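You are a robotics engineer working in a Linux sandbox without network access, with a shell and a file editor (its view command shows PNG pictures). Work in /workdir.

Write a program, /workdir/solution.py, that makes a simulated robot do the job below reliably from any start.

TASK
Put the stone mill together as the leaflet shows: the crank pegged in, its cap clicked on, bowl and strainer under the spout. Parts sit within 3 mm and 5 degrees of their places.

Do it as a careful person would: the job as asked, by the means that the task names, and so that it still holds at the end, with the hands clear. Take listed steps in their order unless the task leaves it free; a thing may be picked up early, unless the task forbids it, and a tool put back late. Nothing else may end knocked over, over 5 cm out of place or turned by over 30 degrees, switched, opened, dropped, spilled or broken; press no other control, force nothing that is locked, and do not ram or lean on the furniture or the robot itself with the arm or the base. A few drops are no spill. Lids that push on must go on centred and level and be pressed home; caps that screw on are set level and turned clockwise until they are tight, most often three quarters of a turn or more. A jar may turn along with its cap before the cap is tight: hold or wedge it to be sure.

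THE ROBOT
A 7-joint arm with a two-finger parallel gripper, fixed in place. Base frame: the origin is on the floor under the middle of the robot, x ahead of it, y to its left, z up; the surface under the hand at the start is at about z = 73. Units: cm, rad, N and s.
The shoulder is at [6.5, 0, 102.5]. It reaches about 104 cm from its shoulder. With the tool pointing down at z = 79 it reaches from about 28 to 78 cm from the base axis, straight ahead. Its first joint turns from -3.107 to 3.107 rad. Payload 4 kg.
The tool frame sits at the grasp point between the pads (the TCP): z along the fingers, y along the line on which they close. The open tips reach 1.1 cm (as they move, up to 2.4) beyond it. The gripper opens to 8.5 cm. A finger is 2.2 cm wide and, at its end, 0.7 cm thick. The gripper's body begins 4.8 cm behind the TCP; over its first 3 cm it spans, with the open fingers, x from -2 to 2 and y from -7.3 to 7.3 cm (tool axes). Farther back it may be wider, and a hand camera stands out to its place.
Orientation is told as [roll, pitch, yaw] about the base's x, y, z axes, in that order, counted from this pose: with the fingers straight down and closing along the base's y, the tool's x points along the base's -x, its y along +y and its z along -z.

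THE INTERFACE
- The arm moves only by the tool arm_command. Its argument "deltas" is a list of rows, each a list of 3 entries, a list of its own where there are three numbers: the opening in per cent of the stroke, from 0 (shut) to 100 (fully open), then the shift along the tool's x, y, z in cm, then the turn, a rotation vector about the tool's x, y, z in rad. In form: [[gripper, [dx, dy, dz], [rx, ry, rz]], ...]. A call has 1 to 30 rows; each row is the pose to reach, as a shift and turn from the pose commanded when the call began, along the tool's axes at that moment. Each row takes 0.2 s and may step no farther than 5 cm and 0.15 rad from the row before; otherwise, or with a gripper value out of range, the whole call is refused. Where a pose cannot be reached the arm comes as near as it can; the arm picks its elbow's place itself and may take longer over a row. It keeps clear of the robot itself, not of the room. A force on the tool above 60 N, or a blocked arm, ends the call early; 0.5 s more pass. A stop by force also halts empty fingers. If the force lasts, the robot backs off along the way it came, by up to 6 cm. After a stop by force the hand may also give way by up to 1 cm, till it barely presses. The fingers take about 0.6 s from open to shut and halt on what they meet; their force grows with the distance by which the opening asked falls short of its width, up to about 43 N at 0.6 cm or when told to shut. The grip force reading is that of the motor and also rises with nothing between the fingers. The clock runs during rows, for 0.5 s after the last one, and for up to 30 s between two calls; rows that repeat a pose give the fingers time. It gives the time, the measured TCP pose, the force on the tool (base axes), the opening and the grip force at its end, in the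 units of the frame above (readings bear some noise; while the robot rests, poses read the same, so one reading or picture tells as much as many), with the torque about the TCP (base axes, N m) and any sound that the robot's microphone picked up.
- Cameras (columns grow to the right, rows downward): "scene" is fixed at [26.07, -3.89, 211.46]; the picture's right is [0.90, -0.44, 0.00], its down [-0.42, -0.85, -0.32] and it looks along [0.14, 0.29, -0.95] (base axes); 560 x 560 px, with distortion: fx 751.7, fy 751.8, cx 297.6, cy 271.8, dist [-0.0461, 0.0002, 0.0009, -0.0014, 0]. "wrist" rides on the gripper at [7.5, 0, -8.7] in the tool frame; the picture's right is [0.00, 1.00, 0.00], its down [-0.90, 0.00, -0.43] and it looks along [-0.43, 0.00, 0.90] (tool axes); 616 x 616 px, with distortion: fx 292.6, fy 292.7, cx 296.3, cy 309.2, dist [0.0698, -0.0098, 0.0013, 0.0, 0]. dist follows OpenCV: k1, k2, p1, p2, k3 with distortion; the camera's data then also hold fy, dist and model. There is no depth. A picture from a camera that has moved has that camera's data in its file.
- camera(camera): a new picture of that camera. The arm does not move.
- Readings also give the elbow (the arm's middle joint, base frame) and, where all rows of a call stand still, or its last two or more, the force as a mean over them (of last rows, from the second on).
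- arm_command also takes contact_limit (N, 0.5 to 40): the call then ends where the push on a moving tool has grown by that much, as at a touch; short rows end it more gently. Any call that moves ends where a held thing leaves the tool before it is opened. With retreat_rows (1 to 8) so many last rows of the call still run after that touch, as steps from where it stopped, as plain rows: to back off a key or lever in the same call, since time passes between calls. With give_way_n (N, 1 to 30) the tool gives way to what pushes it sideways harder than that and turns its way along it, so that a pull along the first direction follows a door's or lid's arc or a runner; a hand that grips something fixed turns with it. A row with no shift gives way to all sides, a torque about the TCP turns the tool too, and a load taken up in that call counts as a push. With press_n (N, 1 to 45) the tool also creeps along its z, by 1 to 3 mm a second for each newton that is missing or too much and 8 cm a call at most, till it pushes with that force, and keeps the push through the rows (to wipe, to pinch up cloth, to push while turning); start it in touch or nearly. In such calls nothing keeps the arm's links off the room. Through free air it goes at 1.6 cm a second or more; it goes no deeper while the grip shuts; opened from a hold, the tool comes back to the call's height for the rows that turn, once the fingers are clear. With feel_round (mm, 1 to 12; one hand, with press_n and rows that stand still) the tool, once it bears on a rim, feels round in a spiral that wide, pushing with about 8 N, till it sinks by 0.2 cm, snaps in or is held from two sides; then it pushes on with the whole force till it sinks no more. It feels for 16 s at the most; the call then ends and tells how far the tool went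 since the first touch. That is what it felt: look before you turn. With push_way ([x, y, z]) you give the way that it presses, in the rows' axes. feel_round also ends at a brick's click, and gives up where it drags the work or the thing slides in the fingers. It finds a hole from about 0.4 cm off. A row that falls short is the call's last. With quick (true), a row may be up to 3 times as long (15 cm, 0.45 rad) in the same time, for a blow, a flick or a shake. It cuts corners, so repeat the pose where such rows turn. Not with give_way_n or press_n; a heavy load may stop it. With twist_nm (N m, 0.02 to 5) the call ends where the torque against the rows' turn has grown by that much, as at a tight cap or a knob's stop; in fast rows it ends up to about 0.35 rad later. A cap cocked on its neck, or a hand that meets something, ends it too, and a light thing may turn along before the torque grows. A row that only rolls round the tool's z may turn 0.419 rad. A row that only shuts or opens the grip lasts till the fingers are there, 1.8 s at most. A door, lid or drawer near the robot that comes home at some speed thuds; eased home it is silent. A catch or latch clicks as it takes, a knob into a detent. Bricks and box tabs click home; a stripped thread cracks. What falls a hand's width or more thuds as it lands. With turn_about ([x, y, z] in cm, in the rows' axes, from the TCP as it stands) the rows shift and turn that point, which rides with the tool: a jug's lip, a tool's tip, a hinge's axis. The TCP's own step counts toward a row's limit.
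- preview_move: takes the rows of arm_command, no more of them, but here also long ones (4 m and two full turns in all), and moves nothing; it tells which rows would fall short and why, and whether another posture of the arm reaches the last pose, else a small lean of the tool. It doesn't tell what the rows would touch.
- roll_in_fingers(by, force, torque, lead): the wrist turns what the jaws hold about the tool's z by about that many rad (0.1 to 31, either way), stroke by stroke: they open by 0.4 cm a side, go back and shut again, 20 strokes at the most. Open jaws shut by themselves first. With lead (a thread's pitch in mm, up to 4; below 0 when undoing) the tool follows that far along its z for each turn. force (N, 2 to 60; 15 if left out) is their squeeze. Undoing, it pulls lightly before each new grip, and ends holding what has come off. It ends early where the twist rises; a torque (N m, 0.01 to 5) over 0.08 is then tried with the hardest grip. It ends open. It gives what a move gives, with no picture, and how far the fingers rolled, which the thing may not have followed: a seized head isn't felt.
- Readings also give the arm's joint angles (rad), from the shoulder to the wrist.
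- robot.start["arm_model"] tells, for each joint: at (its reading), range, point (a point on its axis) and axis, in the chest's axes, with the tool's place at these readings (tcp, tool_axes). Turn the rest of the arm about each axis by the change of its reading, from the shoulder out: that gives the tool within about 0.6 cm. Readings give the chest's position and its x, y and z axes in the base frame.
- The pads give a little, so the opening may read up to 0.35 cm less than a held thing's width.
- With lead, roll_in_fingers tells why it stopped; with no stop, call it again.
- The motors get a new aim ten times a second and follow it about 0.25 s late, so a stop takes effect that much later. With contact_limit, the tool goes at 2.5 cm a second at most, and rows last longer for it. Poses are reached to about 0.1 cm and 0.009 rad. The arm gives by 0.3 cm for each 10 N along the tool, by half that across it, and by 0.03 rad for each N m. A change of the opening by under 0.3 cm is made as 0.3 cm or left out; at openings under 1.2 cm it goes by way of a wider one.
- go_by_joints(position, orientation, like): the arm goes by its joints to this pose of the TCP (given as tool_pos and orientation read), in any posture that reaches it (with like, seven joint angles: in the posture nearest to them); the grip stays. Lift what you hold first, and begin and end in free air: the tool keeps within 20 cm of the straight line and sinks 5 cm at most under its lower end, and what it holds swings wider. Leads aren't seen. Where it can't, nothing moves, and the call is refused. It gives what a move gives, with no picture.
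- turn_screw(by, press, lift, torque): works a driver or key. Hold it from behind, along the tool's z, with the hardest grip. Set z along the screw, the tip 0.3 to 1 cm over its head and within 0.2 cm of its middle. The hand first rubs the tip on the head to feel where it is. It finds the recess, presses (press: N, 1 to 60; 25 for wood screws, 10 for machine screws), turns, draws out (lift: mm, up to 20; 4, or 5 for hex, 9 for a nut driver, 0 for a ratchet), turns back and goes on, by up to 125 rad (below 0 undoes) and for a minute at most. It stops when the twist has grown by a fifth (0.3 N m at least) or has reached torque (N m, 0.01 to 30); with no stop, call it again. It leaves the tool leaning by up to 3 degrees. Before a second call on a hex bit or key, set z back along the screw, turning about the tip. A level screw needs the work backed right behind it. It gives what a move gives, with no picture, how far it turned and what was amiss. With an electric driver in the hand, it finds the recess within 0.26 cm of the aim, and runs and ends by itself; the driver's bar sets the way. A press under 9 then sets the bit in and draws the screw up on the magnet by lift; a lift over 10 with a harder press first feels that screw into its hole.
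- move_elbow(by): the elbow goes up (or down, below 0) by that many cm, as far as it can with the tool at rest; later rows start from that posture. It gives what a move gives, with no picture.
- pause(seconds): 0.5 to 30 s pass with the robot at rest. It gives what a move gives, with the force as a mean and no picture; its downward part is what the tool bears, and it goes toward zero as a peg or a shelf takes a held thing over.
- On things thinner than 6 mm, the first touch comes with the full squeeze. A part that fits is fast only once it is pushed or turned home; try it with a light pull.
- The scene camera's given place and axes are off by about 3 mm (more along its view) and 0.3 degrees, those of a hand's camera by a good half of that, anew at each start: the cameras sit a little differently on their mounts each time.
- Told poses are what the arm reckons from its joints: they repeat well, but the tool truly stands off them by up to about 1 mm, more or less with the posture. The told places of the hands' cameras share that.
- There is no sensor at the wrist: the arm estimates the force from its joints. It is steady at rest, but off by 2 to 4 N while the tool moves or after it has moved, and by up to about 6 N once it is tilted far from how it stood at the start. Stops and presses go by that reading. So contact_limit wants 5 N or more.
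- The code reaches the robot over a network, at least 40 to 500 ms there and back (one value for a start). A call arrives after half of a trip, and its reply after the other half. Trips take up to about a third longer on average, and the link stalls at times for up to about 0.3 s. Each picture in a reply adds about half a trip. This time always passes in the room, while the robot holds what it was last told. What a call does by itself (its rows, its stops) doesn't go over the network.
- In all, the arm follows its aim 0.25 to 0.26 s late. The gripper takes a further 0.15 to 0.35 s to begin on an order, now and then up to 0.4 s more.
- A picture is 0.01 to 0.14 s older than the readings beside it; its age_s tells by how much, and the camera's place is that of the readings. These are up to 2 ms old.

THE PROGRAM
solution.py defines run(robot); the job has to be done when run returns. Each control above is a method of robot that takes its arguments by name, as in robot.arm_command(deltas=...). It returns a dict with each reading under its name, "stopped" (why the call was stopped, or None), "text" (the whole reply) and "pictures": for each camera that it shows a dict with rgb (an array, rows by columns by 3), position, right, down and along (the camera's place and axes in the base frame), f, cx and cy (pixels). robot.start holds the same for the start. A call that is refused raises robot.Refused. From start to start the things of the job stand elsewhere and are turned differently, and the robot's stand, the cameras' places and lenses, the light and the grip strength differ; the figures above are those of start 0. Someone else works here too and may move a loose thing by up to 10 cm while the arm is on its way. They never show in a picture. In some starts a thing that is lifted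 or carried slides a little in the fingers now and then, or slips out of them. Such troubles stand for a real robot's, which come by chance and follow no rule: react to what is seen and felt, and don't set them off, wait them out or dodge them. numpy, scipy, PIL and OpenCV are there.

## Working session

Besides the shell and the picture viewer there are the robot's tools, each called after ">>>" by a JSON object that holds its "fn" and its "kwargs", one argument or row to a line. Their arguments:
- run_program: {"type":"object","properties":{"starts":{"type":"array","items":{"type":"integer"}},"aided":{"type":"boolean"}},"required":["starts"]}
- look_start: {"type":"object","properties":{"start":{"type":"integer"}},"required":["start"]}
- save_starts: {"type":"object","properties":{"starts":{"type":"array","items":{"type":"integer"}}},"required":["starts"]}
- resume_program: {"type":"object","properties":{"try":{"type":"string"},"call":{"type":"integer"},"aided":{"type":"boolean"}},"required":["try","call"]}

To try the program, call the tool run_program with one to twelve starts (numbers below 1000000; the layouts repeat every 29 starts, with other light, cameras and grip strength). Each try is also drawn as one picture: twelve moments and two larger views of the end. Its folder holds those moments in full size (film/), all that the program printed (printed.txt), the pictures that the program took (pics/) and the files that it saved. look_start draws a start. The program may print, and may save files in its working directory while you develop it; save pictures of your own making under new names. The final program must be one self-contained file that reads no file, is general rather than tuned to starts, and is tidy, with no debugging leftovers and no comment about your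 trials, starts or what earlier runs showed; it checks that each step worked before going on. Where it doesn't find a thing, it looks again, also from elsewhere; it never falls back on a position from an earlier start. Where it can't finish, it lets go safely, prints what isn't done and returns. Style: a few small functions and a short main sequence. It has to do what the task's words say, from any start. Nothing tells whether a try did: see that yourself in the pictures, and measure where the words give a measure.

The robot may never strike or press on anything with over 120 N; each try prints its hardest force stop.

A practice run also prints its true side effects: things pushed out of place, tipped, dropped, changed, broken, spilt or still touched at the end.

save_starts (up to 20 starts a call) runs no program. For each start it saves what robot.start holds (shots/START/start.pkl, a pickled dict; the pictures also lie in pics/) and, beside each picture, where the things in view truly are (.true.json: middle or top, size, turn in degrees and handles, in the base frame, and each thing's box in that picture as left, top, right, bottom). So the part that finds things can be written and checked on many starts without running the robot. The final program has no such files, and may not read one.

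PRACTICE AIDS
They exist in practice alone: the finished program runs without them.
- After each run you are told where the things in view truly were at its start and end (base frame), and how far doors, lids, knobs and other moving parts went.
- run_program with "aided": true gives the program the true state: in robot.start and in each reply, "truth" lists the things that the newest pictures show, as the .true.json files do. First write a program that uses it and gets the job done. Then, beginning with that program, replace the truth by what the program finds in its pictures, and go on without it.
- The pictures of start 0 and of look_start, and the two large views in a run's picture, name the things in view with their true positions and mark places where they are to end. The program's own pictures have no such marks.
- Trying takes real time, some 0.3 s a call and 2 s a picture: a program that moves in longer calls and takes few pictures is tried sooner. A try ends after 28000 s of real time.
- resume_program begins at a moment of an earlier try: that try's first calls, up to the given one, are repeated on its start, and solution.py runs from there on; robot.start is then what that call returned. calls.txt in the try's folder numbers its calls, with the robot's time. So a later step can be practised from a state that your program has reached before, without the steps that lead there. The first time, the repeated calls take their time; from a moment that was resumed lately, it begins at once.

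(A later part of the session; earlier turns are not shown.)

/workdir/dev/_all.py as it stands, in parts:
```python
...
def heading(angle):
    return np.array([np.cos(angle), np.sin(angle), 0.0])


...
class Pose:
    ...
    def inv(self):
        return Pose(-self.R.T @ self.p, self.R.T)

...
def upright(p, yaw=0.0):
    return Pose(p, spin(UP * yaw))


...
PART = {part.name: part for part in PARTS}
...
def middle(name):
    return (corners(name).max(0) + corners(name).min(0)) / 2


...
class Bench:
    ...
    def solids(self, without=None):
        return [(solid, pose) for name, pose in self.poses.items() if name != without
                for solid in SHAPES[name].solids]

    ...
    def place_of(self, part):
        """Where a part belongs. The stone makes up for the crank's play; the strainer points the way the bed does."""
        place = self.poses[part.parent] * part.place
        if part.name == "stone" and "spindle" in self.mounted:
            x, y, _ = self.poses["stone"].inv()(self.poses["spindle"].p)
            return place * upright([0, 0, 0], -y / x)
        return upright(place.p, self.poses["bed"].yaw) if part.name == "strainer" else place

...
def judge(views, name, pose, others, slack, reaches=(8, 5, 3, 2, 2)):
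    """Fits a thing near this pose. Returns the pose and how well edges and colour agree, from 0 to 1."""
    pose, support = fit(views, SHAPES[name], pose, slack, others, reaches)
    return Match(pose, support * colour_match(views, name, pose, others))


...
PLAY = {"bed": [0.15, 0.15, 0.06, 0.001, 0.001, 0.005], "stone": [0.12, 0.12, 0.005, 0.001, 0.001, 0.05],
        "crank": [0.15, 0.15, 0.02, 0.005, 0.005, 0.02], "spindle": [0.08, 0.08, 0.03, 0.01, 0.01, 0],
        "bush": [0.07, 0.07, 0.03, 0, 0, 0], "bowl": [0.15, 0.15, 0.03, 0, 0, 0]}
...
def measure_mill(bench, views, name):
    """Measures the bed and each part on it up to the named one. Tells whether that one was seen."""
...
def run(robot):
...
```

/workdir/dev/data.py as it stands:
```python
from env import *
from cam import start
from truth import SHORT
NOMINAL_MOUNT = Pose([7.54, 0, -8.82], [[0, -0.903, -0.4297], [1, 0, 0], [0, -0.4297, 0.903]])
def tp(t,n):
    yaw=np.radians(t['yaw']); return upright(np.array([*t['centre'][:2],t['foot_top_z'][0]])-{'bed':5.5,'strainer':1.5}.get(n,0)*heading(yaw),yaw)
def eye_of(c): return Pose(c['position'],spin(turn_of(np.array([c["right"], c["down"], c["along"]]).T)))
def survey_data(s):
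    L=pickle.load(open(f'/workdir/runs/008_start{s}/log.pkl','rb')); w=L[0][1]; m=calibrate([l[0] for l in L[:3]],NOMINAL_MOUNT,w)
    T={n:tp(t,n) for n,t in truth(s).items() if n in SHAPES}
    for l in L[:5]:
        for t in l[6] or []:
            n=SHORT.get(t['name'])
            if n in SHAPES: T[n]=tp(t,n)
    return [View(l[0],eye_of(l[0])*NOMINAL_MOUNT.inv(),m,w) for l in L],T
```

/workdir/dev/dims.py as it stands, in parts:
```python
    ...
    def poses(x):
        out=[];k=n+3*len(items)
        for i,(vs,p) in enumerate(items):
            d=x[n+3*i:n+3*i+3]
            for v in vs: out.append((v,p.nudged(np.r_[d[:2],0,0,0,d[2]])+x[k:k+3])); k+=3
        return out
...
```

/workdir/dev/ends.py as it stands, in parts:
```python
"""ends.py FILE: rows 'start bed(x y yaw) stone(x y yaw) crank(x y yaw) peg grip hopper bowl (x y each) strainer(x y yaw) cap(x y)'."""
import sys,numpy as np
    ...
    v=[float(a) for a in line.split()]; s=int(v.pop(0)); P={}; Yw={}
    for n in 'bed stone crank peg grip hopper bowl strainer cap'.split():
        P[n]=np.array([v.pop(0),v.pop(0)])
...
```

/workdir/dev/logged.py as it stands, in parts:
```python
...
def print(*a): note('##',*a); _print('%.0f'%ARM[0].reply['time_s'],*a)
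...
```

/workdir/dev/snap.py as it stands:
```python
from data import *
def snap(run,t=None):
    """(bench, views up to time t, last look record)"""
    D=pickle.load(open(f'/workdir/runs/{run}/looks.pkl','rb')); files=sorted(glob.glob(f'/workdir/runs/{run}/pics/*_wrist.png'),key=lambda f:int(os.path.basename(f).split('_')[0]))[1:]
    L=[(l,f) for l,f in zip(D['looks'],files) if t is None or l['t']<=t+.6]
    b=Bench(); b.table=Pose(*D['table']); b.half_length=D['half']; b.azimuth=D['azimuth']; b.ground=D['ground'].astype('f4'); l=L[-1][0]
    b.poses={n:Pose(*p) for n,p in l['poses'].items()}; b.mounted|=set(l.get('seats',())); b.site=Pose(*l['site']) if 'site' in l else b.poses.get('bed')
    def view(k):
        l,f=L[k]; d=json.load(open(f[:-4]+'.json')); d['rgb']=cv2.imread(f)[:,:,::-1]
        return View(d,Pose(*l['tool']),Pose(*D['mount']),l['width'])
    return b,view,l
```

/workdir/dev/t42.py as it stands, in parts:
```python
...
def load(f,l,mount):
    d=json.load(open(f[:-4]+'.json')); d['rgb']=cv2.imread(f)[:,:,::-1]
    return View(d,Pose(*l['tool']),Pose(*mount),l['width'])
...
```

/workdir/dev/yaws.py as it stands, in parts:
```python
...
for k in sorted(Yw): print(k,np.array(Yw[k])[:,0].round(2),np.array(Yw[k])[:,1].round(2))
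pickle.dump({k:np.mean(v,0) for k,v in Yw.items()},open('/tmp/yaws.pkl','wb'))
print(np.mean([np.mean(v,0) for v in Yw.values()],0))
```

```bash
cd /workdir && cat > dev/ends2.py <<'E'
"""Offsets in the bed's frame, with the bed's yaw refined per layout. Args: files of rows as for ends.py, or run names."""
import sys,pickle,os,numpy as np
Yw=pickle.load(open('/tmp/yaws.pkl','rb'))
NOM=dict(stone=0,crank=-6.72,peg=-3.55,grip=-9.75,cap=-9.78,hopper=2.7,bowl=14.7,strainer=16.2)
rows=[]
for a in sys.argv[1:]:
    if os.path.isfile(a):
        for line in open(a):
            v=[float(x) for x in line.split()]; s=int(v.pop(0)); P={}; W={}
            for n in 'bed stone crank peg grip hopper bowl strainer cap'.split():
                P[n]=np.array([v.pop(0),v.pop(0)])
                if n in('bed','stone','crank','strainer'): W[n]=v.pop(0)
            rows.append((s,P,W))
    else:
        T=pickle.load(open(f'/workdir/runs/{a}/looks.pkl','rb'))['looks'][-1]['true']
        if T: rows.append((int(a.split('start')[1]),{n:np.array(t['centre'][:2]) for n,t in T.items()},{n:t['yaw'] for n,t in T.items()}))
A=[]
for s,P,W in rows:
    y=np.radians(W['bed']+np.clip(Yw.get((s%29,W['bed']),[0,0])[0]+0.08,-.5,.5)); R=np.array([[np.cos(y),-np.sin(y)],[np.sin(y),np.cos(y)]])
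    O={n:(P[n]-P['bed'])@R-[NOM[n]-5.5,0] for n in NOM}; A.append(list(O.values())); w=max(O,key=lambda n:np.linalg.norm(O[n]))
    print('%3d'%s,' '.join('%s %+.2f %+.2f'%(n[:5],*O[n]) for n in ('stone','crank','cap','hopper','bowl','strainer')).replace('0.','.'),'y %+.1f %+.1f'%(W['stone']-np.degrees(y),W['crank']-np.degrees(y)),'| %s %.2f'%(w,np.linalg.norm(O[w])),'!!'*int(np.linalg.norm(O[w])>.28))
np.set_printoptions(precision=2,suppress=True); A=np.array(A)
for k,n in enumerate(NOM): print(n,'mean',A[:,k].mean(0),'sd',A[:,k].std(0))
E
python dev/ends2.py /tmp/e048.txt $(ls runs | grep -E "^(038|045|046)_") 044_start1{28,29,30,31,32,33,34,37,38,39}
```

```text
161 stone -.02 +.05 crank -.04 +.09 cap -.15 +.08 hoppe -.06 +.08 bowl +.07 +.01 strai +.15 +.01 y -0.1 -0.1 | grip 0.17 
162 stone +.00 +.02 crank +.00 +.09 cap -.10 +.22 hoppe -.06 +.03 bowl -.06 -.02 strai +.00 +.06 y -0.1 -1.1 | cap 0.24 
163 stone -.05 -.00 crank -.12 +.11 cap -.25 +.21 hoppe -.03 +.10 bowl -.05 -.01 strai -.11 -.02 y +0.0 -1.0 | cap 0.33 !!
164 stone -.01 +.10 crank -.01 +.02 cap -.13 +.15 hoppe +.04 +.12 bowl -.15 +.11 strai -.09 +.08 y +0.9 -1.1 | cap 0.20 
165 stone -.09 +.06 crank -.08 +.13 cap -.21 +.05 hoppe -.03 -.00 bowl -.01 +.01 strai -.02 +.08 y +0.1 -0.9 | cap 0.21 
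166 stone -.02 -.05 crank -.07 -.02 cap -.11 +.04 hoppe -.02 -.05 bowl -.05 -.01 strai -.02 +.02 y +0.1 -0.9 | grip 0.15 
167 stone -.09 +.13 crank -.09 +.15 cap -.20 +.34 hoppe -.03 +.10 bowl -.07 +.17 strai -.08 +.19 y -0.0 -2.0 | cap 0.39 !!
168 stone -.02 +.00 crank -.03 +.02 cap -.08 +.00 hoppe -.03 -.00 bowl -.06 -.03 strai -.08 -.03 y +0.9 -0.1 | grip 0.09 
169 stone +.04 -.03 crank +.07 -.06 cap +.03 -.15 hoppe +.06 -.09 bowl -.10 -.11 strai -.16 -.08 y -0.1 +0.9 | strainer 0.18 
170 stone +.03 +.11 crank +.02 +.14 cap -.05 +.20 hoppe +.03 +.02 bowl -.13 +.07 strai -.08 +.18 y +0.0 +0.0 | cap 0.21 
171 stone -.02 +.01 crank -.08 +.01 cap -.06 -.06 hoppe -.10 -.07 bowl -.01 -.01 strai -.09 -.01 y -0.1 +0.9 | hopper 0.12 
172 stone -.09 +.05 crank -.08 +.13 cap -.07 +.13 hoppe -.03 -.08 bowl -.00 +.08 strai +.05 +.05 y -1.3 +0.7 | peg 0.20 
 79 stone -.02 -.05 crank +.02 -.06 cap -.15 -.05 hoppe -.08 +.08 bowl -.10 +.12 strai -.04 +.24 y +1.1 -0.9 | strainer 0.25 
 80 stone -.02 +.05 crank -.09 +.01 cap -.14 +.12 hoppe +.05 +.17 bowl -.07 +.17 strai -.01 +.26 y +1.0 -0.0 | strainer 0.26 
 81 stone -.02 +.00 crank -.03 +.02 cap -.16 +.07 hoppe -.02 -.14 bowl -.21 -.04 strai -.15 -.10 y -0.1 -0.1 | bowl 0.21 
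 82 stone -.18 -.12 crank -.13 -.08 cap -.23 -.13 hoppe -.14 -.01 bowl -.02 +.04 strai -.07 +.09 y +0.5 +0.5 | grip 0.29 !!
 83 stone -.03 +.04 crank -.06 +.20 cap -.19 +.19 hoppe -.10 -.13 bowl -.26 -.08 strai -.20 -.12 y -2.0 +0.0 | bowl 0.28 
 84 stone -.16 +.01 crank -.08 +.01 cap -.13 +.01 hoppe -.03 +.00 bowl +.20 -.08 strai +.26 -.08 y -0.1 -0.1 | strainer 0.27 
 85 stone -.09 +.05 crank -.09 -.01 cap -.21 -.01 hoppe -.03 +.06 bowl -.01 -.06 strai +.05 -.10 y +0.7 -0.3 | cap 0.21 
 86 stone -.10 +.04 crank -.15 +.01 cap -.25 +.03 hoppe -.22 -.01 bowl -.07 -.05 strai -.13 -.03 y +0.4 -0.6 | grip 0.28 !!
 87 stone -.03 +.00 crank -.06 +.13 cap -.11 +.03 hoppe +.03 +.00 bowl +.23 +.08 strai +.29 +.06 y -0.6 -0.6 | strainer 0.29 !!
 91 stone -.09 +.09 crank -.02 +.09 cap -.14 +.23 hoppe -.03 +.22 bowl -.01 +.20 strai +.05 +.24 y +0.3 -0.7 | cap 0.27 
 93 stone -.16 +.09 crank -.08 +.06 cap -.14 -.04 hoppe -.10 -.02 bowl -.15 -.14 strai -.09 -.17 y +0.1 +0.1 | bowl 0.21 
 94 stone +.04 +.05 crank +.06 +.05 cap -.01 +.05 hoppe +.12 +.00 bowl +.19 -.00 strai +.26 -.00 y +0.4 -0.6 | strainer 0.26 
135 stone -.09 +.03 crank -.01 +.02 cap -.13 +.15 hoppe -.10 +.13 bowl -.08 +.04 strai -.02 +.01 y +0.9 -0.1 | cap 0.20 
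136 stone -.02 -.01 crank -.08 +.13 cap -.14 +.12 hoppe -.10 +.07 bowl -.15 +.01 strai -.09 +.01 y +0.1 -0.9 | cap 0.18 
140 stone -.05 -.09 crank -.01 -.12 cap -.17 -.05 hoppe -.08 -.06 bowl -.16 -.03 strai -.21 -.00 y -0.1 -0.1 | strainer 0.21 
141 stone -.11 +.10 crank -.12 +.13 cap -.19 +.19 hoppe -.12 +.15 bowl -.13 +.07 strai -.08 +.18 y +1.0 -1.0 | grip 0.31 !!
142 stone -.02 +.01 crank -.01 -.06 cap -.13 +.01 hoppe -.03 +.00 bowl +.06 +.06 strai +.05 -.01 y +0.9 -0.1 | cap 0.14 
143 stone -.09 +.05 crank -.08 +.13 cap -.21 +.13 hoppe -.02 +.20 bowl -.08 +.01 strai -.09 +.05 y +0.7 -1.3 | grip 0.26 
144 stone +.04 +.01 crank -.07 +.07 cap -.09 +.14 hoppe -.00 +.02 bowl -.19 +.11 strai -.19 +.05 y +0.4 -0.6 | bowl 0.22 
145 stone -.11 +.07 crank -.12 +.05 cap -.19 +.09 hoppe -.04 +.07 bowl +.02 -.00 strai +.01 +.04 y +0.4 -0.6 | grip 0.23 
146 stone -.06 -.00 crank -.04 -.01 cap -.12 +.02 hoppe -.12 -.02 bowl -.02 +.11 strai -.02 +.09 y -0.7 +0.3 | grip 0.13 
147 stone -.10 +.04 crank -.08 +.06 cap -.22 +.03 hoppe -.10 +.17 bowl -.20 +.10 strai -.10 +.02 y +0.6 -0.4 | bowl 0.22 
148 stone +.06 +.08 crank +.06 +.02 cap +.01 +.02 hoppe +.18 +.07 bowl +.06 +.20 strai +.05 +.27 y +0.9 -0.1 | strainer 0.27 
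149 stone +.05 +.09 crank +.05 +.16 cap -.07 +.16 hoppe +.11 +.08 bowl -.15 -.08 strai -.09 -.05 y +0.3 -1.7 | grip 0.23 
146 stone +.00 +.08 crank +.02 +.07 cap -.12 +.02 hoppe -.06 +.06 bowl +.00 -.03 strai +.00 -.05 y +0.3 -0.7 | grip 0.13 
150 stone +.05 +.04 crank -.10 +.17 cap -.22 +.14 hoppe -.03 +.05 bowl -.08 +.08 strai -.09 +.06 y -0.2 -1.2 | grip 0.28 !!
151 stone -.23 +.02 crank -.16 -.01 cap -.35 +.04 hoppe -.24 -.02 bowl -.15 -.00 strai -.16 +.04 y +1.1 +0.1 | cap 0.35 !!
152 stone -.09 +.00 crank -.08 +.00 cap -.15 +.00 hoppe -.02 -.04 bowl +.01 +.09 strai +.03 -.00 y -0.6 -0.6 | cap 0.15 
153 stone +.00 +.00 crank -.08 +.10 cap -.12 +.20 hoppe -.10 +.00 bowl +.00 +.10 strai +.00 +.10 y -0.0 -1.0 | grip 0.25 
154 stone -.09 -.04 crank -.16 -.12 cap -.29 -.09 hoppe +.04 +.01 bowl -.14 +.01 strai -.02 +.03 y +1.2 -0.8 | cap 0.30 !!
155 stone -.04 -.06 crank -.01 -.10 cap -.15 -.11 hoppe -.12 +.03 bowl -.10 +.03 strai -.03 +.07 y +0.4 -0.6 | cap 0.18 
156 stone -.16 +.09 crank -.07 +.01 cap -.23 +.09 hoppe -.14 +.03 bowl -.05 +.13 strai -.11 +.16 y +0.7 -0.3 | grip 0.27 
157 stone +.05 +.02 crank +.04 -.06 cap -.08 +.01 hoppe -.03 +.12 bowl +.00 +.04 strai -.01 +.05 y +0.6 +0.6 | hopper 0.12 
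158 stone -.10 -.01 crank -.11 +.04 cap -.18 +.12 hoppe -.04 +.10 bowl +.01 +.04 strai +.07 -.00 y +0.8 -1.2 | cap 0.21 
159 stone -.02 +.08 crank -.02 +.14 cap -.07 +.27 hoppe +.04 +.04 bowl +.00 +.05 strai -.01 +.06 y -0.3 -1.3 | grip 0.34 !!
160 stone -.04 -.03 crank -.02 +.10 cap -.02 +.12 hoppe +.04 -.09 bowl +.05 +.01 strai -.03 +.02 y -0.8 -0.8 | grip 0.13 
128 stone -.10 -.12 crank -.10 -.05 cap -.15 -.06 hoppe -.03 -.02 bowl -.21 -.02 strai -.23 -.01 y -0.4 -0.4 | strainer 0.23 
129 stone +.04 -.00 crank +.10 -.02 cap -.03 -.01 hoppe -.04 +.10 bowl -.07 +.10 strai -.00 +.06 y +0.8 -0.2 | peg 0.12 
130 stone +.05 +.01 crank +.06 +.21 cap +.01 +.34 hoppe +.11 -.03 bowl -.00 -.09 strai -.02 -.08 y -1.3 -1.3 | grip 0.34 !!
131 stone -.12 +.03 crank -.10 +.16 cap -.18 +.24 hoppe -.12 +.04 bowl -.03 +.07 strai +.03 +.10 y +0.2 -0.8 | cap 0.30 !!
132 stone -.02 +.05 crank -.02 +.23 cap -.10 +.36 hoppe -.00 -.01 bowl +.01 +.09 strai +.03 +.18 y -0.1 -2.1 | grip 0.38 !!
133 stone +.00 +.02 crank -.06 +.01 cap -.08 +.08 hoppe +.08 +.05 bowl +.02 -.08 strai +.00 +.06 y +0.9 -1.1 | grip 0.14 
134 stone -.08 +.06 crank -.06 -.04 cap -.22 -.01 hoppe -.00 +.10 bowl -.04 -.12 strai -.04 -.12 y +1.1 +0.1 | grip 0.25 
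137 stone -.02 -.05 crank -.07 -.02 cap -.15 -.05 hoppe -.02 -.05 bowl +.18 +.00 strai +.20 +.04 y +1.1 +0.1 | strainer 0.20 
138 stone +.06 +.12 crank -.02 +.08 cap -.07 +.19 hoppe +.11 +.10 bowl -.14 +.10 strai -.15 +.12 y +1.0 -0.0 | grip 0.21 
139 stone -.10 +.07 crank -.10 -.06 cap -.23 -.00 hoppe -.11 +.07 bowl -.14 +.03 strai -.15 +.04 y +0.9 -0.1 | cap 0.23 
stone mean [-0.04  0.03] sd [0.07 0.06]
crank mean [-0.05  0.05] sd [0.06 0.08]
peg mean [-0.    0.02] sd [0.06 0.07]
grip mean [-0.11  0.09] sd [0.08 0.12]
cap mean [-0.14  0.08] sd [0.08 0.12]
hopper mean [-0.03  0.03] sd [0.08 0.08]
bowl mean [-0.05  0.03] sd [0.1  0.08]
strainer mean [-0.03  0.04] sd [0.11 0.09]
```

```bash
cd /workdir && cat src/c_vision.py | sed -n 1,400p
```

```text
# ---------------------------------------------------------------- measuring in pictures

# Each material's stretch, and its width, in the plane of log(R/G) and log(B/G) counted from the table's green.
COLOURS = {"table": ((0, -0.04), (0, 0.04), 0.045), "grey": ((0.15, 0.27), (0.22, 0.18), 0.04),
           "blue": ((0.03, 0.42), (-0.25, 0.65), 0.09), "pale": ((0.28, -0.03), (0.45, -0.27), 0.045),
           "wood": ((0.44, 0.03), (0.62, -0.28), 0.04), "bronze": ((0.42, -0.42), (0.5, -1.1), 0.1),
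           "red": ((0.62, 0.16), (0.95, -0.05), 0.1)}

# A pose and how well the pictures agree with it, and the grades of that score.
Match = namedtuple("Match", "pose score")
ABSENT, FOUND, FAIR, LIKELY, CERTAIN = 0.15, 0.3, 0.45, 0.6, 0.85


def best_of(matches):
    return max(matches, key=lambda match: match.score, default=Match(None, 0.0))


def first_or_best(matches, enough):
    """The first match if it is good enough, which spares working out the others."""
    first = next(matches)
    return first if first.score > enough else best_of([first, *matches])


class View:
    """A picture of the wrist camera, with the tool's pose and opening as it was taken."""

    def __init__(self, picture, tool, mount, width):
        self.rgb = picture["rgb"].astype(np.float32)
        self.tool, self.eye = tool, tool * mount
        self.focal = np.array([picture["f"], picture["fy"]])
        self.centre = np.array([picture["cx"], picture["cy"]])
        self.dist = np.array(picture["dist"], float)
        self.blinds = [(solid, tool) for solid in gripper(round(width, 1))[:7]]

    @cached_property
    def chances(self):
        """For each material, a picture of the chance that a pixel shows it."""
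        light = np.log(cv2.GaussianBlur(self.rgb, (0, 0), 0.7) + 6)
        tint = light[..., ::2] - light[..., 1:2]
        green = (tint[..., 0] < -0.02) & (tint[..., 1] < -0.12) & (light[..., 1] > 3.5)
        tint -= np.median(tint[green], 0) if green.mean() > 0.01 else (-0.13, -0.28)
        likely = {}
        for name, (start, end, width) in COLOURS.items():
            off, along = tint - np.float32(start), np.float32(end) - np.float32(start)
            off -= (off @ along / (along @ along)).clip(0, 1)[..., None] * along
            likely[name] = (1 + (off ** 2).sum(2) / (6 * width ** 2)) ** -4
        total = sum(likely.values()) + 0.01
        chances = {name: value / total for name, value in likely.items()}
        bright = light.mean(2)
        darker = cv2.resize(cv2.medianBlur((bright[::4, ::4] * 40).astype(np.uint8), 25), bright.shape) / 40 - bright
        chances["dark"] = np.float32((darker - 0.3) / 0.4).clip(0, 1)
        patches = ndimage.label(chances["red"] > 0.5)[0]
        chances["card"] = np.float32((patches > 0) & (np.bincount(patches.ravel())[patches] > 10000))
        if chances["card"].any():
            duller = np.average(light[..., 0], weights=chances["card"]) - light[..., 0]
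            chances["red"] *= 1 - chances["card"] * (1.6 - 4 * duller).clip(0, 1)
        chances["grey"] += chances["blue"] * (bright > 5.1)
        stony = np.percentile(bright[chances["grey"] >= 0.5 * chances["grey"].max()], 90)
        chances["gleam"] = cv2.dilate(chances["grey"] * (7 * (bright - stony) - 0.7).clip(0, 1), np.ones((3, 3)))
        chances["steel"] = chances["grey"]
        return chances

    def flat(self, points):
        local = (points - self.eye.p) @ self.eye.R
        return local[..., :2] / np.maximum(local[..., 2:], 0.1)

    def project(self, points):
        x, y = np.moveaxis(self.flat(points), -1, 0)
        k1, k2, p1, p2 = self.dist[:4]
        r = np.minimum(x * x + y * y, 4)
        gain = 1 + k1 * r + k2 * r * r
        return np.stack([x * gain + 2 * p1 * x * y + p2 * (r + 2 * x * x),
                         y * gain + p1 * (r + 2 * y * y) + 2 * p2 * x * y], -1) * self.focal + self.centre

    def sees(self, points, others=()):
        """Which points are in the picture, and behind neither the gripper nor the others."""
        pixels = self.project(points)
        seen = ((pixels > 4) & (pixels < len(self.rgb) - 5)).all(1)
        for solid, pose in self.blinds + list(others):
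            back = pose.inv()
            seen &= ~solid.hides(back(self.eye.p), back(points), 0.02)
        return seen


def sample(image, pixels):
    pixels = pixels.astype(np.float32)
    return cv2.remap(image, pixels[..., 0], pixels[..., 1], cv2.INTER_CUBIC, borderMode=cv2.BORDER_REPLICATE)


def lookup(image, pixels):
    """The image at these pixels, and whether they lie in it."""
    index = np.rint(pixels).astype(int)
    kept = index.clip(0, len(image) - 1)
    return image[kept[..., 1], kept[..., 0]], (kept == index).all(-1)


def contour(points, flat):
    """Evenly spaced points round the outline of convex points that project to flat, and its outward normals."""
    order = cv2.convexHull(flat.astype(np.float32), returnPoints=False)[:, 0]
    order = np.r_[order, order[0]]
    run = np.r_[0, np.cumsum(np.linalg.norm(np.diff(flat[order], axis=0), axis=1))] + 1e-9
    at = np.linspace(0, run[-1], int(np.clip(run[-1] / 1.5, 16, 300)), endpoint=False)
    columns = np.c_[points, flat][order].T
    before, here, after = (np.column_stack([np.interp((at + d) % run[-1], run, column) for column in columns])
                           for d in (-1, 0, 1))
    along = unit((after - before)[:, 3:])
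    return here[:, :3], np.c_[along[:, 1], -along[:, 0]]


def outline(view, shape, pose, others=()):
    """The points of a thing's edges that the view shows, their normals and the colour within them."""
    found, eye = [], pose.inv()(view.eye.p)
    for piece in list(shape.solids) + list(shape.marks):
        solid = isinstance(piece, Solid)
        points = piece.points if solid else piece
        points, normals = contour(points, view.flat(pose(points)) * view.focal)
        nearer = points + 0.15 * unit(eye - points)
        keep = np.ones(len(points), bool)
        for own in shape.solids:
            if own is not piece:
                keep &= ~own.hides(eye, nearer, 0.0)
                if solid and own.colour == piece.colour:
                    keep &= ~own.hides(eye, points + 3 * unit(points - eye), 0.03)
        if shape.mouth and not solid:
            keep |= shape.mouth.hides(eye, points, 0.0)
        keep &= view.sees(pose(nearer), others)
        found.append((points[keep], normals[keep], np.full(keep.sum(), piece.colour if solid else None, object)))
    return [np.concatenate(column) for column in zip(*found)]


def nearest_edges(view, pixels, normals, colours, reach):
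    """Offset along each normal to the likeliest edge, best one where the colour ends, and that edge's strength."""
    steps = np.arange(-reach - 1.5, reach + 1.6, 0.5)
    lines = pixels[:, None] + steps[:, None] * normals[:, None]
    strips = ndimage.gaussian_filter1d(sample(view.rgb, lines), 1.5, axis=0)
    own = np.zeros(lines.shape[:2])
    for colour in set(colours) - {None}:
        own[colours == colour] = sample(view.chances[colour], lines[colours == colour])
    ending = -7.5 * ndimage.gaussian_filter1d(own, 3, axis=1, order=1, mode="nearest")
    slope = 2 * ndimage.gaussian_filter1d(strips, 1.2, axis=1, order=1)
    grey = slope.mean(2, keepdims=True)
    edge = np.sqrt(grey[..., 0] ** 2 + 4 * ((slope - grey) ** 2).sum(2))
    if reach > 8:
        edge = 10 * ending.clip(0)
    peaks = edge * (edge == ndimage.maximum_filter1d(edge, 3, axis=1))
    peaks[:, :2] = peaks[:, -2:] = 0
    appeal = np.sqrt(peaks) * (1 + 2 * ending.clip(-0.25, 1)) * np.exp(-0.5 * (steps / reach) ** 2)
    best = appeal.argmax(1).clip(1, len(steps) - 2)
    rows = np.arange(len(best))
    a, b, c = (edge[rows, best + d] for d in (-1, 0, 1))
    return steps[best] + 0.25 * np.clip((a - c) / (a - 2 * b + c - 1e-6), -1, 1), peaks[rows, best]


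def fit(views, shape, pose, slack, others=(), reaches=(8, 5, 3, 2, 2)):
    """Lays a thing's outline onto the pictures' edges.

    The rows of slack are the shifts and turns that the pose is likely to be off by.
    The score is the share of the outline that has an edge under it.
    """
    slack = np.diag(slack) if np.ndim(slack) == 1 else np.array(slack)
    amounts = np.zeros(len(slack))
    for reach in reaches:
        now, rows = pose.nudged(amounts @ slack), []
        for view in views:
            points, normals, colours = outline(view, shape, now, others)
            if len(points) >= 8:
                pixels = view.project(now(points))
                moves = [((view.project(now.nudged(s * 1e-3)(points)) - pixels) * normals).sum(1) * 1e3
                         for s in slack]
                rows.append(np.column_stack(moves + list(nearest_edges(view, pixels, normals, colours, reach))))
        if not rows:
            return Match(pose, 0.0)
        rows = np.vstack(rows)
        moves, offsets, trust = rows[:, :-2], rows[:, -2], np.minimum(rows[:, -1] / 6, 1) ** 2
        step = np.zeros(len(slack))
        for scale in reach / np.arange(1, 5):
            weighted = moves.T * trust / (1 + ((offsets - moves @ step) / scale) ** 2) ** 2 / 4
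            step = np.linalg.solve(weighted @ moves + np.eye(len(slack)), weighted @ offsets - amounts)
        amounts += step
    return Match(pose.nudged(amounts @ slack), float(np.mean((trust > 0.3) & (abs(offsets - moves @ step) < 1))))


def calibrate(pictures, mount, width):
    """The wrist camera's true place on the tool, from where it shows the open finger pads."""
    views = [View(picture, Pose(), mount, width) for picture in pictures]
    for view in views:
        view.blinds = [(Solid([[x, side * (width / 2 + y), z] for x in (-wide, wide) for y in (near, 2) for z in span]),
                        Pose()) for side in (-1, 1)
                       for wide, near, span in ((1.2, 0.6, (0.1, -3)), (1.3, -0.1, (-2.4, -4)))]
    match = best_of(fit(views, Shape(gripper(width)[:2]), Pose(shift), [0.3, 0.3, 0.4, 0.003, 0.003, 0.003])
                    for shift in product((-0.3, 0, 0.3), repeat=3))
    return Match(match.pose.inv() * mount, match.score)
```

```bash
cd /workdir && cat src/d_arm.py; grep -n "def free_turn" -A22 src/f_plan.py
```

```text
# ---------------------------------------------------------------- the arm

SHOULDER = np.array([6.0, 0.0, 102.5])
UPPER_ARM, FOREARM, HAND = 42.08, 31.43, 31.0
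LONGEST_SPAN = 72.9
TOOL_AT_ZERO = np.diag([-1.0, 1, -1])
OPEN = 8.5
MAST_AZIMUTH = 1.15  # Farther left than this, an upright upper arm would meet the head of the robot's mast.


class Trouble(Exception):
    """A step did not go as it should."""


class Failure(Exception):
    """The job cannot be finished."""


def span_to(tool):
    return np.linalg.norm(tool(-HAND * UP) - SHOULDER)


def posture(tool):
    """Joint angles that reach this pose with the elbow up, or None."""
    wrist, span = tool(-HAND * UP) - SHOULDER, span_to(tool)
    if not 26 < span < LONGEST_SPAN:
        return None
    base = np.arctan2(wrist[1], wrist[0])
    elbow = np.arccos((span ** 2 - UPPER_ARM ** 2 - FOREARM ** 2) / (2 * UPPER_ARM * FOREARM))
    lift = np.arccos(wrist[2] / span) - np.arctan2(FOREARM * np.sin(elbow), UPPER_ARM + FOREARM * np.cos(elbow))
    R = (spin(UP * base) @ spin(Y * (lift + elbow))).T @ tool.R
    roll, bend, twist = np.arctan2(R[1, 2], R[0, 2]), np.arccos(R[2, 2]), np.arctan2(R[2, 1], R[2, 0])
    if bend > 1.95 or abs(roll) > 2.0 or abs(twist) > 2.85 or base > MAST_AZIMUTH + 0.05 and -0.05 < lift < 0.42:
        return None
    return [base, lift, 0.0, elbow, -roll, bend, twist]


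def within_reach(tool):
    """The same TCP, with the wrist leaned toward the shoulder as far as that needs."""
    across = unit(np.cross(tool.p - SHOULDER, UP))
    for _ in range(200):
        if span_to(tool) < LONGEST_SPAN:
            break
        tool = tool.turned(across * 0.004, tool.p)
    return tool


def to_polar(tool, joints=None):
    """Radius, azimuth, height, lean (two numbers) and twist of the tool. The twist counts as the wrist is wound."""
    x, y, _ = tool.p - SHOULDER
    azimuth = np.arctan2(y, x)
    R = spin(-UP * azimuth) @ tool.R
    lean = unit(np.cross(-UP, R[:, 2])) * np.arccos(np.clip(-R[2, 2], -1, 1))
    joints = joints or posture(tool)
    wound = joints[4] + joints[6] if joints else 0
    twist = wound + wrap(Pose(R=spin(-lean) @ R).yaw - wound)
    return np.array([np.hypot(x, y), azimuth, tool.p[2], lean[0], lean[1], twist])


def from_polar(radius, azimuth, z, lean_x, lean_y, twist):
    R = spin(UP * azimuth) @ spin([lean_x, lean_y, 0]) @ hand([0, 0, 0], twist).R
    return Pose(SHOULDER * X + radius * heading(azimuth) + UP * z, R)


def between(start, goal, stride):
    """Poses on the straight way from start to goal, the goal included."""
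    step = np.r_[goal.p - start.p, turn_of(goal.R @ start.R.T)]
    count = int(max(np.linalg.norm(step[:3]) / stride, np.linalg.norm(step[3:]) / 0.11)) + 1
    return [start.nudged(step * k / count) for k in range(1, count + 1)]


def eye_of(picture):
    axes = np.array([picture["right"], picture["down"], picture["along"]]).T
    return Pose(picture["position"], spin(turn_of(axes)))


class Arm:
    """Moves the tool to poses in the base frame.

    held: the pose of the part in the fingers, if there is one. clicked: whether something was heard to snap home.
    """

    def __init__(self, robot):
        self.robot, self.opening, self.held, self.clicked = robot, OPEN, None, False
        self.note(robot.start)
        self.mount = self.told_mount = self.pose.inv() * eye_of(robot.start["pictures"]["wrist"])

    def listen(self, reply):
        self.clicked |= bool(re.search("heard.*(snap|click)", reply["text"]))

    def note(self, reply):
        self.pose = Pose(reply["tool_pos"], Rotation.from_euler("xyz", reply["orientation"]).as_matrix() @ TOOL_AT_ZERO)
        self.width, self.reply = reply["grip_width"], reply
        self.listen(reply)
        if self.held and self.slipped():
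            raise Trouble("it slipped out of the fingers")

    def slipped(self):
        return "left the tool" in str(self.reply["stopped"]) or self.width < 0.1

    def send(self, poses, **options):
        rows = [[float(self.opening / OPEN * 100), step.p.tolist(), turn_of(step.R).tolist()]
                for step in (self.pose.inv() * pose for pose in poses)]
        self.note(self.robot.arm_command(deltas=rows, **options))

    def follow(self, poses, **options):
        """Runs through the poses and tells whether the arm got to the last one."""
        while poses:
            rows = between(self.pose, poses[0], 4.5) + poses[1:]
            rows, poses = rows[:29], rows[29:]
            self.send(rows + rows[-1:], **options)
            if self.reply["stopped"] or np.linalg.norm(self.pose.p - rows[-1].p) > 1.5:
                return False
        return True

    def line(self, goal, stride=2.0, **options):
        return self.follow(between(self.pose, goal, stride), **options)

    def press(self, way, force, poses=()):
        poses = [self.pose, *poses]
        self.send(poses + poses[-1:] * 7, press_n=force, push_way=(way @ self.pose.R).tolist())

    def twisted(self):
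        """Whether the wrist has flipped over, which leaves its joints little room."""
        roll, bend = self.reply["joint angles"][4:6]
        return bend < 0 or abs(roll) > 2.3

    def raise_elbow(self):
        """Brings the elbow back up if it has drifted aside, as it does while the hand swings or turns."""
        if abs(wrap(self.reply["joint angles"][2])) > 0.42:
            with suppress(self.robot.Refused):
                self.note(self.robot.move_elbow(by=20))

    def swing(self, goal):
        """Goes to a pose in free air by the joints, with the elbow up."""
        angles = Rotation.from_matrix(goal.R @ TOOL_AT_ZERO).as_euler("xyz")
        self.note(self.robot.go_by_joints(position=goal.p.tolist(), orientation=angles.tolist(),
                                          like=[float(a) for a in posture(goal)]))

    def grip(self, opening):
        self.opening = min(opening, OPEN)
        if opening:
            self.held = None
        self.send([self.pose] * 2)

    def picture(self):
        """A picture of the wrist camera. Its axes tell how the tool is turned more finely than the readings do."""
        reply = self.robot.camera(camera="wrist")
        self.listen(reply)
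        picture = reply["pictures"]["wrist"]
        self.pose = Pose(self.pose.p, eye_of(picture).R @ self.told_mount.R.T)
        return picture

    def look(self):
        return View(self.picture(), self.pose, self.mount, self.width)


88:def free_turn(bench, tool, width, angle):
89-    """The turn nearest to this angle, either way round, that the tool can give the stone on its pin."""
90-    relief, reached = bench.relief(without="stone"), []
91-    for goal in (angle, angle - 2 * np.pi * np.sign(angle)):
92-        turns = np.linspace(0, goal, int(abs(goal) / 0.13) + 2)
93-        free = [effort(bench, relief, tool.turned(UP * turn, bench.poses["stone"].p), width, 0) < np.inf
94-                for turn in turns[1:-1]]
95-        if all(free):
96-            return goal
97-        reached.append(turns[free.index(False)])
98-    return min(reached, key=lambda turn: abs(wrap(angle - turn)))
99-
100-
101-def best_place(bench, relief, part, grasp):
102-    """The easiest turn of a part in its place for this grasp."""
103-    if part is PART["stone"]:
104-        return best_stone_place(bench, relief, part, grasp)
105-    rise = part.depth + 1 if part.way[2] else 0
106-    return cheapest(Plan(effort(bench, relief, pose * grasp, part.width, rise), pose)
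107-                    for pose in equivalents(part.name, bench.place_of(part)))
108-
109-
110-def plan_mounting(bench, relief, part):
```

```bash
cd /workdir && cat > dev/t60.py <<'E'
from snap import *
from multiprocessing import Pool
Yw=pickle.load(open('/tmp/yaws.pkl','rb'))
PLAY['cap']=[0.15,0.15,0.05,0.01,0.01,0]; PLAY['grip']=[0.15,0.15,0.02,0.01,0.01,0]
def one(run):
    s=int(run.split('start')[1]); L=pickle.load(open(f'/workdir/runs/{run}/looks.pkl','rb'))['looks']
    ks=[k for k,l in enumerate(L) if 'cap' in l['seats'] and 'hopper' not in l['seats']]
    if not ks or not L[-1]['true']: return None
    k=ks[0]; out=[]
    for k in (ks[0],len(L)-3):
        b,view,l=snap(run,L[k+2]['t']); V=[view(j) for j in range(k,k+3)]; T=l['true']
        y=np.radians(T['bed']['yaw']+np.clip(Yw.get((s%29,T['bed']['yaw']),[0,0])[0]+0.08,-.5,.5)); tb=upright(np.array(T['bed']['centre'])-5.5*heading(y),y)
        measure_mill(b,V,'crank'); o=b.poses['bed'].inv(); row=[]
        pred=o(b.place_of(PART['cap'])(middle('cap')))[:2]
        for n in ('stone','cap','grip'):
            m=judge(V,n,b.poses[n] if n=='stone' else b.place_of(PART[n]),b.solids(without=n),PLAY[n],(8,5,3,2,2))
            row+=[*o(m.pose(middle(n)))[:2],*tb.inv()(T[n]['centre'])[:2],m.score]
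        out.append(row+list(pred))
    return s,np.array(out)
if __name__=='__main__':
    runs=[r for r in sorted(os.listdir('/workdir/runs')) if r[:3] in('045','046') or r[:3]=='044' and r[-3:] not in('135','136')]
    R=[r for r in Pool(4).map(one,runs) if r]
    np.set_printoptions(precision=2,suppress=True,linewidth=200)
    for s,o in R: print(s,o[0])
    A=np.array([o for _,o in R])
    for j,w in enumerate(('centre views','review views')):
        for k,n in enumerate(('stone','cap','grip')):
            e=A[:,j,5*k:5*k+2]-A[:,j,5*k+2:5*k+4]; print(w,n,'est-true mean',e.mean(0),'sd',e.std(0),'true mean',A[:,j,5*k+2:5*k+4].mean(0),'sd',A[:,j,5*k+2:5*k+4].std(0),'min score',A[:,j,5*k+4].min())
        e=A[:,j,15:17]-A[:,j,7:9]; print(w,'cap predicted from crank',e.mean(0),e.std(0))
E
nproc; time python dev/t60.py
```

```text
2
128 [ 0.2   0.01  0.19  0.01  0.94 -9.64  0.07 -9.64  0.07  0.99 -9.56  0.08 -9.57  0.14  0.9  -9.6   0.1 ]
129 [ 0.24  0.04  0.25  0.08  0.89 -9.69  0.24 -9.61  0.21  1.   -9.63  0.2  -9.61  0.21  1.   -9.65  0.19]
130 [ 0.21  0.02  0.33 -0.    0.82 -9.69  0.26 -9.64  0.19  0.87 -9.61  0.29 -9.56  0.26  0.98 -9.69  0.21]
131 [ 0.22 -0.04  0.17 -0.08  0.91 -9.7   0.12 -9.73  0.06  0.99 -9.64  0.14 -9.66  0.13  1.   -9.62  0.04]
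132 [ 0.21 -0.02  0.26 -0.    0.87 -9.72  0.22 -9.68  0.25  0.98 -9.64  0.2  -9.62  0.17  0.9  -9.72  0.17]
133 [ 0.22  0.02  0.22 -0.02  0.86 -9.67  0.07 -9.64  0.04  0.94 -9.61  0.07 -9.5   0.06  0.98 -9.61 -0.02]
134 [ 0.24 -0.06  0.22 -0.04  0.84 -9.75  0.06 -9.72  0.04  0.99 -9.7   0.05 -9.72  0.04  0.99 -9.59  0.07]
137 [ 0.23 -0.06  0.17 -0.12  0.88 -9.66 -0.27 -9.69 -0.26  0.97 -9.58 -0.28 -9.6  -0.29  0.99 -9.64 -0.29]
138 [ 0.27  0.02  0.27  0.04  0.84 -9.65  0.24 -9.7   0.33  0.99 -9.63  0.24 -9.63  0.25  0.99 -9.53  0.27]
139 [ 0.23 -0.04  0.19 -0.06  0.92 -9.69  0.08 -9.72  0.01  0.99 -9.62  0.08 -9.66  0.08  1.   -9.62  0.03]
135 [ 0.26  0.01  0.2   0.03  0.92 -9.63  0.17 -9.7   0.21  0.95 -9.56  0.17 -9.56  0.21  0.98 -9.65  0.12]
136 [ 0.23 -0.07  0.2  -0.08  0.89 -9.66  0.   -9.7  -0.09  0.98 -9.53 -0.07 -9.56 -0.09  0.98 -9.66 -0.07]
140 [ 0.2  -0.06  0.17 -0.06  0.91 -9.67 -0.23 -9.7  -0.24  0.99 -9.62 -0.25 -9.56 -0.26  0.89 -9.7  -0.22]
141 [ 0.23 -0.03  0.18 -0.02  0.91 -9.69  0.07 -9.67  0.07  1.   -9.6   0.09 -9.53  0.08  1.   -9.64 -0.01]
142 [ 0.25  0.01  0.27  0.01  0.75 -9.7   0.24 -9.7   0.23  1.   -9.61  0.19 -9.63  0.16  0.95 -9.64  0.21]
143 [ 0.23  0.01  0.2   0.05  0.89 -9.65  0.19 -9.63  0.19  0.71 -9.6   0.17 -9.63  0.19  1.   -9.54  0.18]
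144 [ 0.21  0.01  0.23 -0.09  0.84 -9.72  0.26 -9.7   0.25  0.75 -9.62  0.31 -9.56  0.23  0.94 -9.74  0.22]
145 [ 0.24 -0.02  0.25  0.02  0.92 -9.68 -0.04 -9.67 -0.02  0.99 -9.58 -0.06 -9.6  -0.09  0.99 -9.69 -0.12]
146 [ 0.23 -0.03  0.16 -0.04  0.86 -9.67 -0.18 -9.66 -0.17  0.96 -9.6  -0.12 -9.6  -0.09  0.83 -9.51 -0.17]
147 [ 0.25  0.02  0.2   0.04  0.92 -9.64  0.15 -9.7   0.13  0.85 -9.55  0.17 -9.6   0.13  1.   -9.67  0.16]
148 [ 0.24  0.01  0.27  0.01  0.84 -9.66 -0.1  -9.63 -0.12  0.96 -9.52 -0.17 -9.49 -0.12  0.94 -9.62 -0.18]
149 [ 0.23 -0.01  0.27  0.03  0.89 -9.65  0.23 -9.57  0.16  0.96 -9.57  0.2  -9.57  0.16  1.   -9.62  0.17]
146 [ 0.23 -0.08  0.24 -0.11  0.81 -9.7  -0.11 -9.74 -0.1   0.84 -9.66 -0.05 -9.68 -0.03  0.8  -9.65 -0.08]
150 [ 0.15 -0.06  0.12 -0.03  0.78 -9.95 -0.18 -9.92 -0.21  0.99 -9.93 -0.17 -9.92 -0.21  0.97 -9.8  -0.19]
151 [ 0.25  0.    0.2   0.01  0.93 -9.65  0.28 -9.7   0.31  0.85 -9.6   0.27 -9.63  0.24  0.89 -9.66  0.25]
152 [ 0.23 -0.04  0.22 -0.04  0.76 -9.59 -0.23 -9.62 -0.27  0.95 -9.48 -0.25 -9.44 -0.36  0.83 -9.54 -0.32]
153 [ 0.2  -0.    0.2   0.    0.87 -9.71  0.31 -9.7   0.3   0.99 -9.63  0.25 -9.6   0.3   0.99 -9.66  0.23]
154 [ 0.24  0.03  0.19 -0.05  0.9  -9.71  0.11 -9.71 -0.03  0.99 -9.63  0.06 -9.57 -0.03  0.99 -9.64 -0.01]
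155 [ 0.24  0.05  0.24 -0.02  0.9  -9.62  0.15 -9.66  0.07  0.89 -9.54  0.14 -9.59  0.    0.89 -9.62  0.09]
156 [ 0.24  0.05  0.2   0.1   0.91 -9.63  0.12 -9.65  0.09  0.84 -9.62  0.1  -9.65  0.09  0.95 -9.64  0.06]
157 [ 0.2   0.05  0.27  0.08  0.88 -9.65  0.18 -9.64  0.21  0.97 -9.59  0.15 -9.5   0.2   0.88 -9.59  0.16]
158 [ 0.23  0.03  0.26 -0.06  0.92 -9.72  0.24 -9.67  0.14  0.99 -9.63  0.19 -9.6   0.07  1.   -9.71  0.18]
159 [ 0.21 -0.02  0.19  0.    0.85 -9.68  0.08 -9.64  0.05  0.9  -9.58  0.08 -9.57  0.12  1.   -9.67  0.  ]
160 [ 0.25 -0.02  0.25 -0.14  0.85 -9.62  0.01 -9.63 -0.15  0.85 -9.6   0.03 -9.57 -0.07  0.93 -9.61 -0.09]
centre views stone est-true mean [0.01 0.01] sd [0.04 0.04] true mean [ 0.22 -0.02] sd [0.04 0.06] min score 0.7509259259259259
centre views cap est-true mean [-0.    0.02] sd [0.04 0.05] true mean [-9.68  0.06] sd [0.06 0.17] min score 0.7062037894066344
centre views grip est-true mean [-0.01  0.02] sd [0.04 0.05] true mean [-9.6   0.06] sd [0.08 0.17] min score 0.7965186238288879
centre views cap predicted from crank [ 0.04 -0.02] [0.06 0.04]
review views stone est-true mean [0.02 0.02] sd [0.05 0.05] true mean [-0.04  0.02] sd [0.07 0.05] min score 0.6585365853658537
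review views cap est-true mean [-0.03  0.02] sd [0.05 0.06] true mean [-9.92  0.09] sd [0.08 0.11] min score 0.6600462754567464
review views grip est-true mean [-0.    0.01] sd [0.04 0.05] true mean [-9.86  0.09] sd [0.07 0.13] min score 0.6307262182235718
review views cap predicted from crank [ 0.03 -0.02] [0.07 0.05]
real	1m56.696s
user	3m45.361s
sys	0m1.328s
```

```bash
cd /workdir && cat > dev/t61.py <<'E'
from snap import *
Yw=pickle.load(open('/tmp/yaws.pkl','rb'))
np.set_printoptions(precision=2,suppress=True,linewidth=200)
for run in sys.argv[1:]:
    s=int(run.split('start')[1]); L=pickle.load(open(f'/workdir/runs/{run}/looks.pkl','rb'))['looks']
    ks=[k for k,l in enumerate(L) if 'cap' in l['seats'] and 'hopper' not in l['seats']]+[len(L)-1]
    out=[];last=None
    for k in ks:
        l=L[k];T=l['true']
        y=np.radians(T['bed']['yaw']+np.clip(Yw.get((s%29,T['bed']['yaw']),[0,0])[0]+0.08,-.5,.5)); tb=upright(np.array(T['bed']['centre'])-5.5*heading(y),y).inv()
        now='s%+.2f%+.2f c%+.2f%+.2f'%(*tb(T['stone']['centre'])[:2],*(tb(T['cap']['centre'])[:2]+[9.72,0]))
        out.append(('H' if l['held'] else 'o' if l['tool'][0][2]>97 else 'l')+('' if now==last else ' '+now.replace('0.','.')+' ')); last=now
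    print(s,''.join(out))
E
python dev/t61.py $(ls runs | grep -E "^(045|046)_") 044_start1{30,31,32}
```

```text
135 o s+.20+.03 c+.02+.21 oolH s+.05+.03 c-.13+.08 H s-.01+.10 c-.12+.22 o s-.09+.03 c-.19+.15 oollHHHHoo
136 o s+.20-.08 c+.02-.09 oolH s+.13-.15 c-.05-.16 H s-.02-.01 c-.12+.05 o s-.02-.01 c-.20+.12 oollHHHHoo
140 o s+.17-.06 c+.02-.24 oolHH s+.12+.03 c-.01-.01 H s-.05-.09 c-.09-.07 o s-.19-.06 c-.26-.19 oolH s-.19-.06 c-.34-.24 H s+.09-.11 c-.01-.01 H s-.05-.09 c-.23-.05 ooollHHHHoo
141 o s+.18-.02 c+.05+.07 oolH s+.04-.03 c-.10+.06 H s+.18+.12 c+.03+.35 H s-.03+.04 c-.18+.27 o s-.11+.10 c-.25+.19 oollHHHHoo
142 o s+.27+.01 c+.02+.23 oolH s+.13+.01 c+.02+.23 HH s-.02+.01 c-.19+.01 ooollHHHHoo
143 o s+.20+.05 c+.09+.19 oolH s+.20+.05 c+.02+.26 H s-.01+.12 c-.19+.20 o s-.09+.05 c-.27+.13 oollHHHHoo
144 o s+.23-.09 c+.02+.25 oolH s+.09-.07 c-.09+.06 H s+.09-.07 c-.07+.20 o s+.09-.07 c-.15+.14 oolH s-.13-.10 c-.29+.16 H s+.17-.01 c+.04+.39 H s+.04+.01 c-.15+.14 ooollHHHHoo
145 o s+.25+.02 c+.05-.02 oolH s+.19-.05 c+.05-.02 H s+.11+.01 c-.04+.18 H s-.03+.00 c-.18+.17 o s-.11+.07 c-.25+.09 oollHHHHoo
146 o s+.16-.04 c+.06-.17 oolH s+.16-.04 c-.00-.25 H s+.08+.02 c-.18+.02 o s-.06-.00 c-.18+.02 oollHHHHoo
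147 o s+.20+.04 c+.02+.13 oolH s+.10-.06 c-.08+.03 H s+.10+.04 c-.08+.13 H s-.00+.04 c-.18+.03 o s-.10+.04 c-.28+.03 oollHHHHoo
148 o s+.27+.01 c+.09-.12 oolHH s+.13+.01 c-.05+.02 o s+.06+.08 c-.05+.02 oollHHHHoo
149 o s+.27+.03 c+.15+.16 oolH s+.20-.05 c+.01+.16 H s+.20-.05 c-.06+.09 H s+.05+.09 c-.06+.23 o s+.05+.09 c-.13+.16 oollHHHHoo
146 o s+.24-.11 c-.02-.10 oolH s+.16-.04 c-.02-.10 H s+.08+.02 c-.12+.10 o s+.00+.08 c-.18+.02 oollllHHHHoo
150 o s+.12-.03 c-.20-.21 oolH s+.06-.10 c-.20-.21 H s-.02-.04 c-.42+.13 o s-.02-.04 c-.35+.06 oolH s-.16-.04 c-.49+.06 H s+.05+.04 c-.21+.21 ooolH s-.02-.04 c-.28+.28 H s+.12+.11 c-.21+.21 H s-.02+.10 c-.28+.14 l s+.05+.04 c-.28+.14 lHHHHoo
151 o s+.20+.01 c+.02+.31 oolH s+.05+.02 c-.12+.32 H s-.01+.09 c-.26+.18 H s-.09+.02 c-.27+.04 o s-.23+.02 c-.41+.04 oollHllHHHHoo
152 o s+.22-.04 c+.10-.27 oolH s+.18-.13 c+.10-.27 H s+.22-.04 c+.10+.18 H s-.00-.04 c-.12+.18 o s-.09+.00 c-.21+.23 oolH s-.22-.04 c-.34+.18 H s+.09-.09 c+.01+.00 H s+.04+.05 c-.07+.27 o s-.09+.00 c-.21+.23 oolH s-.13-.09 c-.34-.04 H s+.13+.00 c+.01+.00 H s-.00-.04 c-.16+.09 l s-.09+.00 c-.21+.00 lHHHHoo
153 o s+.20+.00 c+.02+.30 oolHH s+.20+.00 c+.02+.20 H s+.10+.10 c-.08+.20 o s+.00+.00 c-.18+.20 oollHHHHoo
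154 o s+.19-.05 c+.01-.03 oolH s+.12-.12 c-.14-.17 H s+.05-.05 c-.13-.03 H s-.02+.03 c-.27+.12 o s-.02+.03 c-.27-.02 oolH s-.16-.11 c-.42-.30 H s+.05-.05 c-.20+.05 o s-.09-.04 c-.35-.09 oollHHHHoo
155 o s+.24-.02 c+.06+.07 oolH s+.10-.04 c-.01-.01 H s+.10-.04 c-.09+.05 H s-.04-.06 c-.15-.03 o s-.04-.06 c-.21-.11 oollHHHHoo
156 o s+.20+.10 c+.07+.09 oolH s+.12+.04 c-.12+.20 H s+.12+.04 c-.15+.06 H s-.02+.07 c-.23+.01 o s-.16+.09 c-.29+.09 oollHHHHoo
157 o s+.27+.08 c+.08+.21 oolH s+.12+.08 c+.01+.14 H s+.12-.06 c+.00-.00 o s+.05+.02 c-.14+.01 oollHHHHoo
158 o s+.26-.06 c+.05+.14 oolH s+.12-.07 c-.09+.13 H s+.12-.07 c-.09-.01 H s+.04-.00 c-.24+.12 o s-.10-.01 c-.24+.12 oollHHHHHoo
159 o s+.19+.00 c+.08+.05 oolH s+.05+.01 c-.13+.13 H s+.27+.07 c+.09+.33 H s-.02+.08 c-.13+.27 o s-.08+.16 c-.27+.27 oolH s-.16+.09 c-.41+.28 H s+.12+.08 c+.01+.12 H s-.02+.08 c-.13+.27 o s-.02+.08 c-.19+.34 oolH s-.08+.16 c-.26+.56 H s+.12+.08 c-.13+.27 H s-.02+.08 c-.20+.20 l s-.02+.08 c-.13+.27 lHHHHHoo
160 o s+.25-.14 c+.09-.15 oolH s-.11-.11 c-.21-.04 H s+.24-.00 c+.12+.21 H s+.10-.02 c-.02+.20 o s-.04-.03 c-.08+.12 oollHHHHoo
130 o s+.33-.00 c+.08+.19 oolH s+.27+.07 c+.08+.19 H s+.12+.08 c-.05+.48 o s+.05+.01 c-.12+.41 oolH s-.02+.08 c-.19+.48 H s+.27+.07 c+.02+.40 H s+.12+.08 c-.12+.41 o s+.05+.01 c-.19+.34 oolH s-.02+.08 c-.19+.34 H s+.19+.00 c+.09+.33 H s+.05+.01 c-.13+.27 l s+.05+.01 c-.05+.34 lHHHHoo
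131 o s+.17-.08 c-.01+.06 oolH s+.03-.09 c-.15+.04 H s+.16+.06 c+.04+.28 H s-.04-.03 c-.23+.10 o s-.12+.03 c-.29+.03 oolH s-.26+.02 c-.37+.09 H s+.16+.06 c+.06+.13 H s-.12+.03 c-.23+.10 o s-.12+.03 c-.16+.18 oollHHHH s-.12+.03 c-.24+.24 oo
132 o s+.26-.00 c+.04+.25 oolH s+.12+.02 c-.04+.20 H s+.17-.06 c+.06+.39 H s-.08+.13 c-.19+.58 o s+.12+.02 c+.01+.47 oolH s+.12+.02 c-.07+.42 Ho s+.06+.10 c-.16+.36 oolH s-.02+.05 c-.16+.36 llHHHHoo
```

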